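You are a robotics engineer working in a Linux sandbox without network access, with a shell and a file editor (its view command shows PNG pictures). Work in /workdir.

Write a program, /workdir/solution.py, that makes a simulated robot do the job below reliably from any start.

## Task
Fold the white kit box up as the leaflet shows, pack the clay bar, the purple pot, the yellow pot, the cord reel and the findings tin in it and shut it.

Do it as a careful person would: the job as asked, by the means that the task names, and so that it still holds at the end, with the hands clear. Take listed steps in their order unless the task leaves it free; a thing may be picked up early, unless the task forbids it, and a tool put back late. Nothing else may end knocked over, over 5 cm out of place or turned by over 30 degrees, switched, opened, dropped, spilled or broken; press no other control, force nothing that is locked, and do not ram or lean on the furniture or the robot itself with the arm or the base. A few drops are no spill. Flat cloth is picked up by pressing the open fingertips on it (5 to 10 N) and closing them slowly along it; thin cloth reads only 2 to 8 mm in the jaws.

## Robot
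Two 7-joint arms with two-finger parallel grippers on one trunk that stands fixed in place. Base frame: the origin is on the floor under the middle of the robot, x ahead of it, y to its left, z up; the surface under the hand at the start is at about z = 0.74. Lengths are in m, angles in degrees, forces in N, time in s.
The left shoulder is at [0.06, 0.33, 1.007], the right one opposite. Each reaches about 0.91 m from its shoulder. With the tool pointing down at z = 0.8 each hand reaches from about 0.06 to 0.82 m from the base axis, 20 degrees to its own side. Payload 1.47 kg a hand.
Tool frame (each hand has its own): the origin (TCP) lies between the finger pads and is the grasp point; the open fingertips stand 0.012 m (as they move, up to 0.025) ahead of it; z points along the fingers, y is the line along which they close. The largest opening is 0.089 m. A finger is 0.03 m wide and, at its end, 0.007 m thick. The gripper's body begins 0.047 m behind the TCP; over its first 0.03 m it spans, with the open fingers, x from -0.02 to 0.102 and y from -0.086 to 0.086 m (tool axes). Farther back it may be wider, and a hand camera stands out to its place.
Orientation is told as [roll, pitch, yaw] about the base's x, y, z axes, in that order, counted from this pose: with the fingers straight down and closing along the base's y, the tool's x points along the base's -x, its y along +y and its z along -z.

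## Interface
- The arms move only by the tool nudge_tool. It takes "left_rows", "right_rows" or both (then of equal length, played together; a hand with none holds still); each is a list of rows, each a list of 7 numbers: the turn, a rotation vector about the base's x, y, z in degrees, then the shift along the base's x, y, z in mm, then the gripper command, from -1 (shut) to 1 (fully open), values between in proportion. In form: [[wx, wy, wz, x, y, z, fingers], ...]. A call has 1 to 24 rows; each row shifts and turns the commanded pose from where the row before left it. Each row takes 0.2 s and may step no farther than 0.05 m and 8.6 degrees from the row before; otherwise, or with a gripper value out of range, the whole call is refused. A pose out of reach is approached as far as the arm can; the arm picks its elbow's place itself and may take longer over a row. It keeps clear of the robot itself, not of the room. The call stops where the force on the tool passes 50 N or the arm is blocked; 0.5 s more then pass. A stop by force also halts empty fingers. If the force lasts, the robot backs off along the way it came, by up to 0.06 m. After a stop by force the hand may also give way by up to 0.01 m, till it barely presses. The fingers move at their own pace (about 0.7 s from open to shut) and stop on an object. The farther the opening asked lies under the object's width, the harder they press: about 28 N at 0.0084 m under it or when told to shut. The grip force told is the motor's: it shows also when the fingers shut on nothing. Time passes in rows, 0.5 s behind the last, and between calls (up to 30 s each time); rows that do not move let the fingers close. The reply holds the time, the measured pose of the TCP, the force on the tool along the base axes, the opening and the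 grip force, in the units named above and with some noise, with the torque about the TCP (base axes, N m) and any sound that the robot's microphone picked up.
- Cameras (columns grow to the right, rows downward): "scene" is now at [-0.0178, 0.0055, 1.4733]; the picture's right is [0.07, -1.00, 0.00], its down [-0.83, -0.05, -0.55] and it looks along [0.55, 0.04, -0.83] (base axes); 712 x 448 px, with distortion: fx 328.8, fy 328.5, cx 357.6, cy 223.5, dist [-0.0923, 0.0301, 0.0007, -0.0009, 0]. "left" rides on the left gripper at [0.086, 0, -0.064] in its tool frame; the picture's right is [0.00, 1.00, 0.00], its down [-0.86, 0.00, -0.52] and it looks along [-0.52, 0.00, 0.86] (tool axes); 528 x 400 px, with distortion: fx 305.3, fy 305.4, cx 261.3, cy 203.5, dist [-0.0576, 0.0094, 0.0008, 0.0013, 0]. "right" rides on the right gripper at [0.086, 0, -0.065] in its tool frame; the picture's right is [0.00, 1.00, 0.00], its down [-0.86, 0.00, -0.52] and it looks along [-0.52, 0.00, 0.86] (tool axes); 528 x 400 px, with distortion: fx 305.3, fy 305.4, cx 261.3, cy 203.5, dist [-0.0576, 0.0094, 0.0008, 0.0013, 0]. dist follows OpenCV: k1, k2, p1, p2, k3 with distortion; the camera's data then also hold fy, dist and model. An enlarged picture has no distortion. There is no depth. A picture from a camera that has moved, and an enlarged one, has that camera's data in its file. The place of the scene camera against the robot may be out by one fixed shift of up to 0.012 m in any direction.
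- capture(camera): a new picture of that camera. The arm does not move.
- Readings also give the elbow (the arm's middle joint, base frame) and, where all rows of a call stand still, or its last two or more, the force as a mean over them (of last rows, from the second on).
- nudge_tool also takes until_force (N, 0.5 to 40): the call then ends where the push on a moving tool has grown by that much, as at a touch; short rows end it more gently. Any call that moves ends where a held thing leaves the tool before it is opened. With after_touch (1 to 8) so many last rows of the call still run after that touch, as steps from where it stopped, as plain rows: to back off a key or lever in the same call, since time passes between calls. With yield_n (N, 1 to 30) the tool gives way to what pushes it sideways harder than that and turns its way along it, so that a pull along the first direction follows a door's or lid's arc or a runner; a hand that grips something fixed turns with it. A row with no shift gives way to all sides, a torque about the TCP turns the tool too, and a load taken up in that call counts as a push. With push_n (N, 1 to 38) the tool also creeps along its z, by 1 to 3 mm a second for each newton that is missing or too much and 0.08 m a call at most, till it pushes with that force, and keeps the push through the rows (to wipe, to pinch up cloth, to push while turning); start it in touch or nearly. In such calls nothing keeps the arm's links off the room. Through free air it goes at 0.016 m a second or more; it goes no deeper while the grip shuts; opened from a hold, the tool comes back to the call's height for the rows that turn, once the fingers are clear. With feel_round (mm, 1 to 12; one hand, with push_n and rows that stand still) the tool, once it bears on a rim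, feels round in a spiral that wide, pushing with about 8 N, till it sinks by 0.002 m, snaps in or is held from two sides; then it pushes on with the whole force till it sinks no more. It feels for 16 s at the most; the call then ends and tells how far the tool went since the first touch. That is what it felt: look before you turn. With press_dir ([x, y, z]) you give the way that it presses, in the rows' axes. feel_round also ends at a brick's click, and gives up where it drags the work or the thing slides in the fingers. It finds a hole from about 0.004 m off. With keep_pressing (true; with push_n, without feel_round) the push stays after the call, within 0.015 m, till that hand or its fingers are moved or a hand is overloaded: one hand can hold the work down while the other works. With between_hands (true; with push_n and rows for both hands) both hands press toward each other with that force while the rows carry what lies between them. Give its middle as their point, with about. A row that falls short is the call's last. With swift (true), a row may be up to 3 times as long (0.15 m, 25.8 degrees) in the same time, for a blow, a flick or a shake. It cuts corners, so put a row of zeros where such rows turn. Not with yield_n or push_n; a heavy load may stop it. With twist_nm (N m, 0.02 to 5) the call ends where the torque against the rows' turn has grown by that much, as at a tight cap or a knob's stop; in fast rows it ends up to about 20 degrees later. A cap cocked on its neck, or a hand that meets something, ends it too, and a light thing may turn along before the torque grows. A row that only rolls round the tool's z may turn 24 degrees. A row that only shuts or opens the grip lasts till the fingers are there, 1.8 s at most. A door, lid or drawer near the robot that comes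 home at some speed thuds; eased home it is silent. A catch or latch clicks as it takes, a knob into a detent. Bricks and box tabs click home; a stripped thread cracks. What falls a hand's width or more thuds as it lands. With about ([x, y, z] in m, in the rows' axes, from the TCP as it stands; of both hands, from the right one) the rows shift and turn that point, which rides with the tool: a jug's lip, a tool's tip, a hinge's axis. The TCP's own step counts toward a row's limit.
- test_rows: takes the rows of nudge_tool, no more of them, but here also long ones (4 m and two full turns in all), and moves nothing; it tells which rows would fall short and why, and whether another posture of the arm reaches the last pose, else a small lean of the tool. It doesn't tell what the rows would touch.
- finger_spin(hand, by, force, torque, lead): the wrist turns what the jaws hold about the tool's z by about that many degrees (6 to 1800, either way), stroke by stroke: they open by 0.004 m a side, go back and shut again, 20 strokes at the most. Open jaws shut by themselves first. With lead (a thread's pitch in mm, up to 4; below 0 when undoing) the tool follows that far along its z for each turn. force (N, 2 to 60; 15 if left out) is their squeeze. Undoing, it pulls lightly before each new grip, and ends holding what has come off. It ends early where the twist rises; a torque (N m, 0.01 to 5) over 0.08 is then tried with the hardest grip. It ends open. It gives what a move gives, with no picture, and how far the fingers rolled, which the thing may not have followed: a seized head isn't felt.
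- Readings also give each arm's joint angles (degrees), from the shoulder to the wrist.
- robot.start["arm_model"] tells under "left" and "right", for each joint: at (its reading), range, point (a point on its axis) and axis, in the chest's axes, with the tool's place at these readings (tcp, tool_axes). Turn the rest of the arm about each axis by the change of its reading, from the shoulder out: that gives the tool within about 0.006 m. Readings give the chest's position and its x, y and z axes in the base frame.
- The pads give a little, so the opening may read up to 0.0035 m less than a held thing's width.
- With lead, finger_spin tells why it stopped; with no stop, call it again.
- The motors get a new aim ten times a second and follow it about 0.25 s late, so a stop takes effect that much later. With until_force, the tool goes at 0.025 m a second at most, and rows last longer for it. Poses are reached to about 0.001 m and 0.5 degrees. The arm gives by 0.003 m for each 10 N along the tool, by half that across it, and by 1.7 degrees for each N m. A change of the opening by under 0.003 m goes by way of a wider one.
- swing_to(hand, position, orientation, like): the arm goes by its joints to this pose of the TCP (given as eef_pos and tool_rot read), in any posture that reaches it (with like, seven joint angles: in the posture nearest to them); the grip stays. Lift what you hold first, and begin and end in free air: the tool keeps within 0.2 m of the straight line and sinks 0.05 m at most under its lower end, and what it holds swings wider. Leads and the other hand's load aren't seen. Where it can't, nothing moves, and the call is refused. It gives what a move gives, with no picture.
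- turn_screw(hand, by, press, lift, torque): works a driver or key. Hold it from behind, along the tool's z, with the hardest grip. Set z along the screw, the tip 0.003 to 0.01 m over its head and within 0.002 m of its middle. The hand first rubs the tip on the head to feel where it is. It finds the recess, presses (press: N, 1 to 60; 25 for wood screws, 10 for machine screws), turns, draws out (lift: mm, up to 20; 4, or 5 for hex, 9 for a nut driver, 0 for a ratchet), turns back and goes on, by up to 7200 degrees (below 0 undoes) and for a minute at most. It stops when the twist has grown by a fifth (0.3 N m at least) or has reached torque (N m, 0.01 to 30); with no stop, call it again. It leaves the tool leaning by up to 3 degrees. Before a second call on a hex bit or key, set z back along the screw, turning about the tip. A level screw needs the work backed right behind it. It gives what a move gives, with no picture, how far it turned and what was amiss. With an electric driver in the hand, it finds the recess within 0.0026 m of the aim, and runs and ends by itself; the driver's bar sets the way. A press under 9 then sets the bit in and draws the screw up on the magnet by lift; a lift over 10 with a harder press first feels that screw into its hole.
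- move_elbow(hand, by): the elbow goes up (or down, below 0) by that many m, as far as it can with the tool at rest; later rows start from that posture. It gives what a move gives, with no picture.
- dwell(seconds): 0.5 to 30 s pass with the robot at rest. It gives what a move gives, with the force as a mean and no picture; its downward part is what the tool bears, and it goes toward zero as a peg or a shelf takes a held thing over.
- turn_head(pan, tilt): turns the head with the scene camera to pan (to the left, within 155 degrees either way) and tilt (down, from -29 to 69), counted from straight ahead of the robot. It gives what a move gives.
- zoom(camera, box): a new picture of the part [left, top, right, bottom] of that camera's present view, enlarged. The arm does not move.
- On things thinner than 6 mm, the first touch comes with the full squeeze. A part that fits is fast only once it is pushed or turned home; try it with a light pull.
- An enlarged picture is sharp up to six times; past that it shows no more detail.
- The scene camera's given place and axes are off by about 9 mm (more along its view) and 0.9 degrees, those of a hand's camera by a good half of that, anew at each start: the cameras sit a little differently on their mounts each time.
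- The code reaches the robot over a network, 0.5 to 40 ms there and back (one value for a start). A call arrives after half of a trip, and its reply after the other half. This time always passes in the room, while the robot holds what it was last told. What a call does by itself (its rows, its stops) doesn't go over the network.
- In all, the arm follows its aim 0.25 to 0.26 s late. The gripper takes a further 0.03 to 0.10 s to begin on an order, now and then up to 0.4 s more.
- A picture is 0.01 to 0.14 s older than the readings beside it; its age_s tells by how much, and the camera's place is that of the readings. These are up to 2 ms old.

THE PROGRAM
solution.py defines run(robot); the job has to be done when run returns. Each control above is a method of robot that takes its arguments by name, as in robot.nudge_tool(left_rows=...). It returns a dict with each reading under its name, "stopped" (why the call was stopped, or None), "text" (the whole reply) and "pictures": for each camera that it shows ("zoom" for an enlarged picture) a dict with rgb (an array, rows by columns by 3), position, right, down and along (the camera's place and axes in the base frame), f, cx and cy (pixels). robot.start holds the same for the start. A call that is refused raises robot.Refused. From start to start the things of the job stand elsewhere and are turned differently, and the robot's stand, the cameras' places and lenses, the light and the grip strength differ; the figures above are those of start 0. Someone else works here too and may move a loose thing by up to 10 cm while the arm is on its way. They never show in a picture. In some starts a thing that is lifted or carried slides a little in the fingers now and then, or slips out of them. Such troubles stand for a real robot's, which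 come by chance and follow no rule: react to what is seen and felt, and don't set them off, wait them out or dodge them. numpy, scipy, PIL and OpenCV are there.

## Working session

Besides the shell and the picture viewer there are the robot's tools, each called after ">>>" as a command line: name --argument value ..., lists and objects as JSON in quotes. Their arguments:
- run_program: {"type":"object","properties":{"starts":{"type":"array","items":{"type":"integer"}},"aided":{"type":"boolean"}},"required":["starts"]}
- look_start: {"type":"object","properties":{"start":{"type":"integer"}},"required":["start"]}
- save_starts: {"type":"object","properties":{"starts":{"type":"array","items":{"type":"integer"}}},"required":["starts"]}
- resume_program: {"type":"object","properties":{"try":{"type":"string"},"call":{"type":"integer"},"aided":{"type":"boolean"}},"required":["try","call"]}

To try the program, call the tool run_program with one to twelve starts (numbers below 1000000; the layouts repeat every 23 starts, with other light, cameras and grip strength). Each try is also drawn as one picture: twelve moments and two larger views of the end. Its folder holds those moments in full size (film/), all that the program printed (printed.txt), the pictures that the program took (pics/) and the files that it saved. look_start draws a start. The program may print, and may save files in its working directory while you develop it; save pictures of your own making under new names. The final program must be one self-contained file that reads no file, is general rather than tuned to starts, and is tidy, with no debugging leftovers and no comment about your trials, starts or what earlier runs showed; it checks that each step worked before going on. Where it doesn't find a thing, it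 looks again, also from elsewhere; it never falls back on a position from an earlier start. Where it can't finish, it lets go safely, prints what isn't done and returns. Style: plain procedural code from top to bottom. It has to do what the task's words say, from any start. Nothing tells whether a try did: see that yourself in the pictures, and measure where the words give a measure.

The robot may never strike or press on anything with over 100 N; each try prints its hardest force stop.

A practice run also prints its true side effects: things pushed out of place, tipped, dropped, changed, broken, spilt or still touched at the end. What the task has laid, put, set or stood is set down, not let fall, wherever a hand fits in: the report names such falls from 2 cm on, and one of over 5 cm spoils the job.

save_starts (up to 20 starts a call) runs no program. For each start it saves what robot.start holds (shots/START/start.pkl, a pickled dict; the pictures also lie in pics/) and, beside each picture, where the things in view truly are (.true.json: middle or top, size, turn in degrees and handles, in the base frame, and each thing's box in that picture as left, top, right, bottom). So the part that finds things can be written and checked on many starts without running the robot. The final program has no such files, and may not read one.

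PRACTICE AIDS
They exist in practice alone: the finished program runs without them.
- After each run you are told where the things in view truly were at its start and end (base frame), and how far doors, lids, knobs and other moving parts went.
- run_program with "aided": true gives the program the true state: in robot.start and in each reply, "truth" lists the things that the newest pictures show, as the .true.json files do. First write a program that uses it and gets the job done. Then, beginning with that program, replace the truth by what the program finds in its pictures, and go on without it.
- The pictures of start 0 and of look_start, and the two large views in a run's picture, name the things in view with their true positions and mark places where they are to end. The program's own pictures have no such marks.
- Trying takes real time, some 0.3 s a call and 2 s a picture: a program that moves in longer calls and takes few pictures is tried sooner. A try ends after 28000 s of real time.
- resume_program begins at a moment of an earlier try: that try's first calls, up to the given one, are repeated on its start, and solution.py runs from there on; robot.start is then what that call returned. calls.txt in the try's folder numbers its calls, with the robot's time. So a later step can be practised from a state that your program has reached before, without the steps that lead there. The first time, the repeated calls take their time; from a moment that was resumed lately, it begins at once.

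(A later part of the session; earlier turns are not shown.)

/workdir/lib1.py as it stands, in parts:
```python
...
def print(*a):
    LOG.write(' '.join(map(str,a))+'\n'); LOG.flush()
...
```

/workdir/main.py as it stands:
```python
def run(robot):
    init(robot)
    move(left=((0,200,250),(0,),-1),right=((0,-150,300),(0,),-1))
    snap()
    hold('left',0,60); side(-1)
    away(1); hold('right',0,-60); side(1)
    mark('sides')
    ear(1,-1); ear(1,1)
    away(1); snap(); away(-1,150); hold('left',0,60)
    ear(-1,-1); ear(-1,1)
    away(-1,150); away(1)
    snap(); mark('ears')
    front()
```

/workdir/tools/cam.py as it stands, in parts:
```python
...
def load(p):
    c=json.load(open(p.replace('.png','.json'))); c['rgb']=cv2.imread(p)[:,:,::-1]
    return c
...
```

View /workdir/runs/063_start1/film.png

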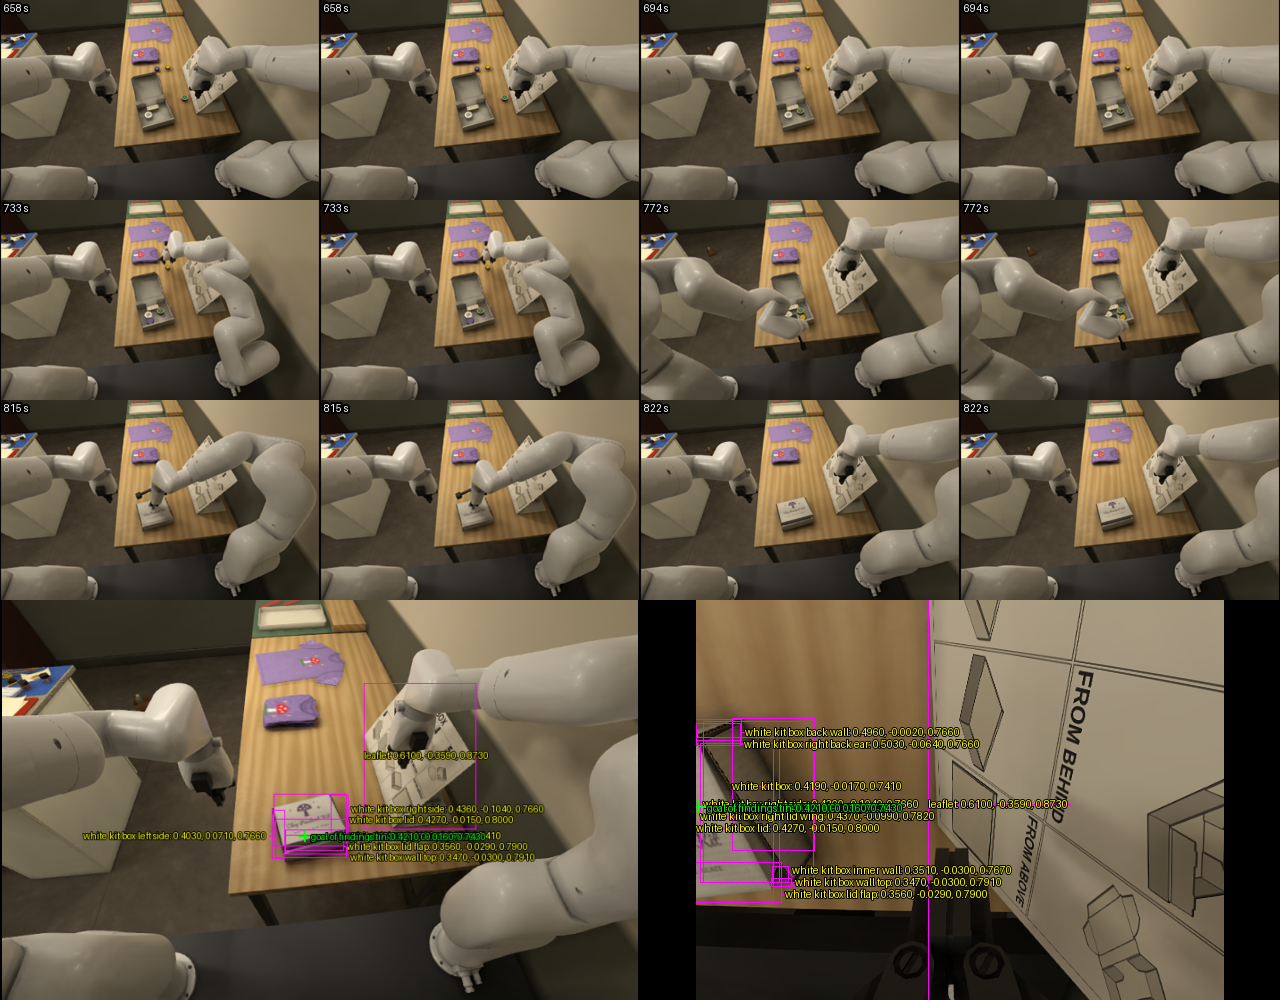

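```bash
cd /workdir && grep -n "def shut" -A45 steps2.py main.py lib2.py | head -120; grep -l "LID9" runs/*/*.txt | head; grep -n "stand_by" -A6 src/p1.py | head -12
```

```text
steps2.py:103:def shut():
steps2.py-104-    h='right'
steps2.py-105-    rel('left',(0,0,80),3); go('left',((-110,10,110),(180,-25,15)),((-110,0,38),)); rel('left',(20,0,0),8,until_force=1,tag='stop'); frame()
steps2.py-106-    go(h,((260,-170,200),(90,0,-10),-1),((260,0,200),),((260,0,90),),tag='behind')
steps2.py-107-    P=lambda x,z:((x,0,z),)
steps2.py-108-    go(h,*[P(76.6+191*cosd(a)+13,191*sind(a)-22) for a in (40,50,60,70,80,90)],step=15,tag='up'); snap((100,0,50),150)
steps2.py-109-    for a in (100,110,120,130,140,150,160,165,170,175,180):
steps2.py-110-        q=np.interp(a,[90,140],[120,100])
steps2.py-111-        go(h,P(76.6+q*cosd(a)+1.5*sind(a)+np.interp(a,[100,120],[11,6]),50.7+q*sind(a)-1.5*cosd(a)),step=15,tag=f'lid{a}',until_force=12)
steps2.py-112-        if a in (120,140,160): snap((0,0,50),130)
steps2.py-113-    rel(h,(0,0,0),8,push_n=15,press_dir=[0,0,-1],tag='press'); wait(5); rel(h,(0,0,60),6,tag='off'); rel('left',(-20,0,60),2); away(1); away(-1); wait(10); snap((0,0,50),130)
runs/041_start1/log.txt
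runs/042_start1/log.txt
runs/044_start1/log.txt
runs/063_start1/log.txt
207:def stand_by(hand):
208-    """Wait beside the box, out of the head's line of sight and so far out that the elbow stays over the shoulder."""
209-    place = S["box"][:2] + about_z(bearing(S["box"]))[:2, 1] * 215 * SIGN[hand]
210-    while hand == "right" and np.linalg.norm(place - (60, -330)) < 430:
211-        place *= 1.02
212-    travel(hand, to_box((*place, S["table"] + 170)), (-S["box"][2], 0, 0), height=110)
213-
```

```bash
cd /workdir && for r in 041 042 044; do echo == $r; grep -n "FL\|LID" runs/${r}_start1/log.txt | cut -c1-170 | tail -32; done; sed -n '/def dev\|def run/,$p' runs/044_start1/solution.py | tail -40
```

```text
== 041
4:[303] edge: R[311.3 -29.7 3.8] f[13.1 -2.3 0.8] FL2 box[-2 3 2] y-97 t0
5:[305] arc28: R[303.9 -30.3 24. ] f[9.5 -4.1 2.3] FL32 
6:[306] arc55: R[287.9 -29.9 38.2] f[6.9 -4.5 7.1] FL63 
7:[307] off: R[318.5 -20.5 46.5] f[0.5 -0.7 -0.9] FL29 
8:[312] fold: R[250.7 -23.7 18.7] f[7.2 -0.3 5.6] FL145 
9:[315] flat: R[250.8 -21.2 16.7] f[4.4 0.5 13.7] FL149 
11:[332] off: R[306. -29.4 56.6] f[0.4 -0.4 -0.5] FL89 
40:[427] up: R[99.4 -85.3 129.5] f[4.3 -2.6 -5.3] w3 WT81 IW98 LID-12 
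42:[436] back: R[113.5 -84.2 125.3] f[1.3 -4.5 0.5] w3 LID2 
48:[460] behind: R[260.2 -1.7 91.4] f[-0.2 0.4 0.6] LID-0 
49:[464] up: R[88.4 2.3 169.5] f[1.1 -0.5 0.8] LID7 box[1 1 4] y-96 t2
50:[466] lid100: R[68.7 -0.7 165. ] f[1.3 0.9 0.6] LID9 box[0 0 2] y-97 t1
51:[467] lid110: R[48.2 -0.3 156.3] f[0.3 0. -0.6] LID20 
52:[469] lid120: R[29.9 -1.6 145. ] f[0.9 0.5 0.9] LID30 
53:[471] lid130: R[16. 1. 131.] f[1.1 -1. 0.7] LID40 
54:[472] lid140: R[14.6 1.4 128.1] f[2.7 -1.3 3. ] LID41 RW77 STOP touch
63:[489] off: R[14.7 2.8 171.5] f[1.2 -0.8 0. ] LID31 box[4 -4 16] y-100 t11
64:[511] wait: BW47 LID21 box[-131 8 1] y-106 t0
== 042
1:[474] s: L[-91.7 41.9 38.8] f[-0.6 -0.4 -0.3] R[-4.5 -6.3 86.4] f[1.3 0.2 1.3] LS89 LF90 RF90 FW90 WT84 IW95 LID68 FL84 LW90 RW90 box[0 0 1] y-103 t0
2:[477] slide: R[26.1 -0.2 72.1] f[0.1 0.3 2.4] RB90 BW90 LID72 
3:[480] press: R[28.9 0.2 67.8] f[0. -3.6 13.9] BW86 LID80 FL74 
7:[483] push: L[-92.2 15.7 61.4] f[0.1 0.5 0.5] LB89 BW88 LID84 FL57 
17:[487] push: L[-79.9 15.4 61.3] f[-2.7 -0.4 0.6] BW87 LID85 FL54 
19:[488] push: L[-77.6 15.6 61.3] f[-3.6 -0.8 2.2] FL51 box[2 -1 1] y-103 t0
21:[488] push: L[-75.5 16.2 61.8] f[-3.7 2.1 2.7] LID86 FL50 
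23:[489] back: L[-98.8 16.6 71.2] f[-0.5 0.4 0.1] BW89 LID85 FL52 
24:[492] press: R[27. -1.1 57.6] f[-0.9 -3.8 14.4] BW87 LID90 FL25 
25:[500] off: R[26.4 -1.1 66.5] f[-0.5 -0. 2. ] RS89 LID82 FL42 
27:[508] press: R[-48.2 0.6 56.2] f[-2.2 -3.6 12.7] LID91 box[-72 2 1] y-105 t0
29:[512] off: R[-49.1 -0.8 89.9] f[0.3 -0.4 0.5] BW83 LID65 FL35 box[-79 2 1] y-106 t0
30:[518] wait: LB88 RB88 BW52 LID56 box[-83 -1 1] y-110 t0
== 044
1:[474] s: L[-91.8 41.7 38.8] f[-0.6 -0.4 -0.3] R[-4.5 -6.3 86.4] f[1.3 0.2 1.3] LS89 RS89 RF90 FW90 WT84 IW95 BW90 LID68 FL84 LW90 RW90 box[0 0 1] y-103 t0
2:[477] slide: R[47.8 -0.7 67.6] f[0.1 0. 3.3] LB90 RB90 BW89 LID70 
3:[480] at: L[-85.5 1. 63.3] f[-1. -1. 0.5] FL89 
4:[481] push: L[-83.1 0.8 63.3] f[-0.9 0.3 0.2] FL93 
6:[481] push: L[-81.4 1.1 63.2] f[-2. -0.9 -0.4] FL96 
8:[482] push: L[-77.8 1.2 63.6] f[-0.9 -0.7 -0.6] FL101 
10:[483] push: L[-75.9 0.6 63.4] f[-1.5 0.1 -0.2] LID69 FL104 
13:[484] both: L[-76.1 0.9 61.5] f[-1. 0.3 -0.5] R[46.9 -1. 66.4] f[0.6 -0.9 4.6] LID70 
14:[485] both: L[-76.4 0.9 59.1] f[-0.7 0.3 -1.2] R[47. -1. 64.6] f[1.2 -1.2 4.1] LID74 FL103 
15:[486] both: L[-76.7 1. 57.3] f[-1.6 0. 0. ] R[47. -0.8 63.8] f[0.3 -1. 4.9] LID75 
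17:[487] back: L[-102.3 0.9 68.2] f[-0.9 0.2 -0.7] LID77 FL96 
18:[490] press: R[46.4 -0.1 53. ] f[-3.5 -3.2 14.2] LID94 FL86 
def run(robot):
    init(robot); snap((0,0,50),130); frame(); h='right'; show('s')
    rel('left',(-12,0,0),1)
    go(h,((5,0,83),(90,0,-10)),((46,0,68),),step=8,tag='slide'); snap((0,0,50),130); frame()
    go('left',((-105,0,64),(180,-25,15)),((-86,0,64),),step=8,tag='at')
    for k in range(4): rel('left',(2.5,0,0),1,tag='push'); show('',['right'])
    snap((0,0,50),130)
    for k in range(4):
        call('both',['left','right'],left_rows=[[0,0,0,*W((-.4,0,-1.6)),-1]],right_rows=[[0,0,0,*W((-.2,0,-1.5)),-1]])
    snap((0,0,50),130); mark('in')
    rel('left',(-25,0,10),2,tag='back')
    rel(h,(0,0,0),12,push_n=14,press_dir=[0,0,-1],tag='press'); snap((0,0,50),130)
    away(1); wait(10); rel(h,(0,0,15),3,tag='off'); wait(2); rel(h,(20,0,120),6,tag='off')
    away(-1); snap((0,0,50),130); wait(1); wait(30); snap((0,0,50),130)
```

```bash
cd /workdir && tail -12 runs/044_start1/log.txt | cut -c1-200; ls runs/044_start1; python3 - <<'E'
import pickle,cv2,numpy as np
D=pickle.load(open('/workdir/runs/063_start1/data.pkl','rb'))
v=D['views'][-2]; print(v['n'],v['view']['rgb'].shape)
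cv2.imwrite('/workdir/view/a.png',cv2.resize(v['view']['rgb'][:,:,::-1],None,fx=1.6,fy=1.6,interpolation=cv2.INTER_CUBIC))
E
```

```text
[484] both: L[-76.1 0.9 61.5] f[-1. 0.3 -0.5] R[46.9 -1. 66.4] f[0.6 -0.9 4.6] LID70 
[485] both: L[-76.4 0.9 59.1] f[-0.7 0.3 -1.2] R[47. -1. 64.6] f[1.2 -1.2 4.1] LID74 FL103 
[486] both: L[-76.7 1. 57.3] f[-1.6 0. 0. ] R[47. -0.8 63.8] f[0.3 -1. 4.9] LID75 
MARK in 485.8
[487] back: L[-102.3 0.9 68.2] f[-0.9 0.2 -0.7] LID77 FL96 
[490] press: R[46.4 -0.1 53. ] f[-3.5 -3.2 14.2] LID94 FL86 
[507] wait: BW88 box[1 2 1] y-103 t0
[508] off: R[46.4 -0. 60. ] f[0.4 -0. 0.6] 
[511] wait: 
[512] off: R[64.3 -0.8 180.6] f[0.2 -0.9 -0.4] 
[518] wait: 
[548] wait: 
calls.txt
film.png
log.txt
printed.txt
solution.py
403 (449, 712, 3)
```

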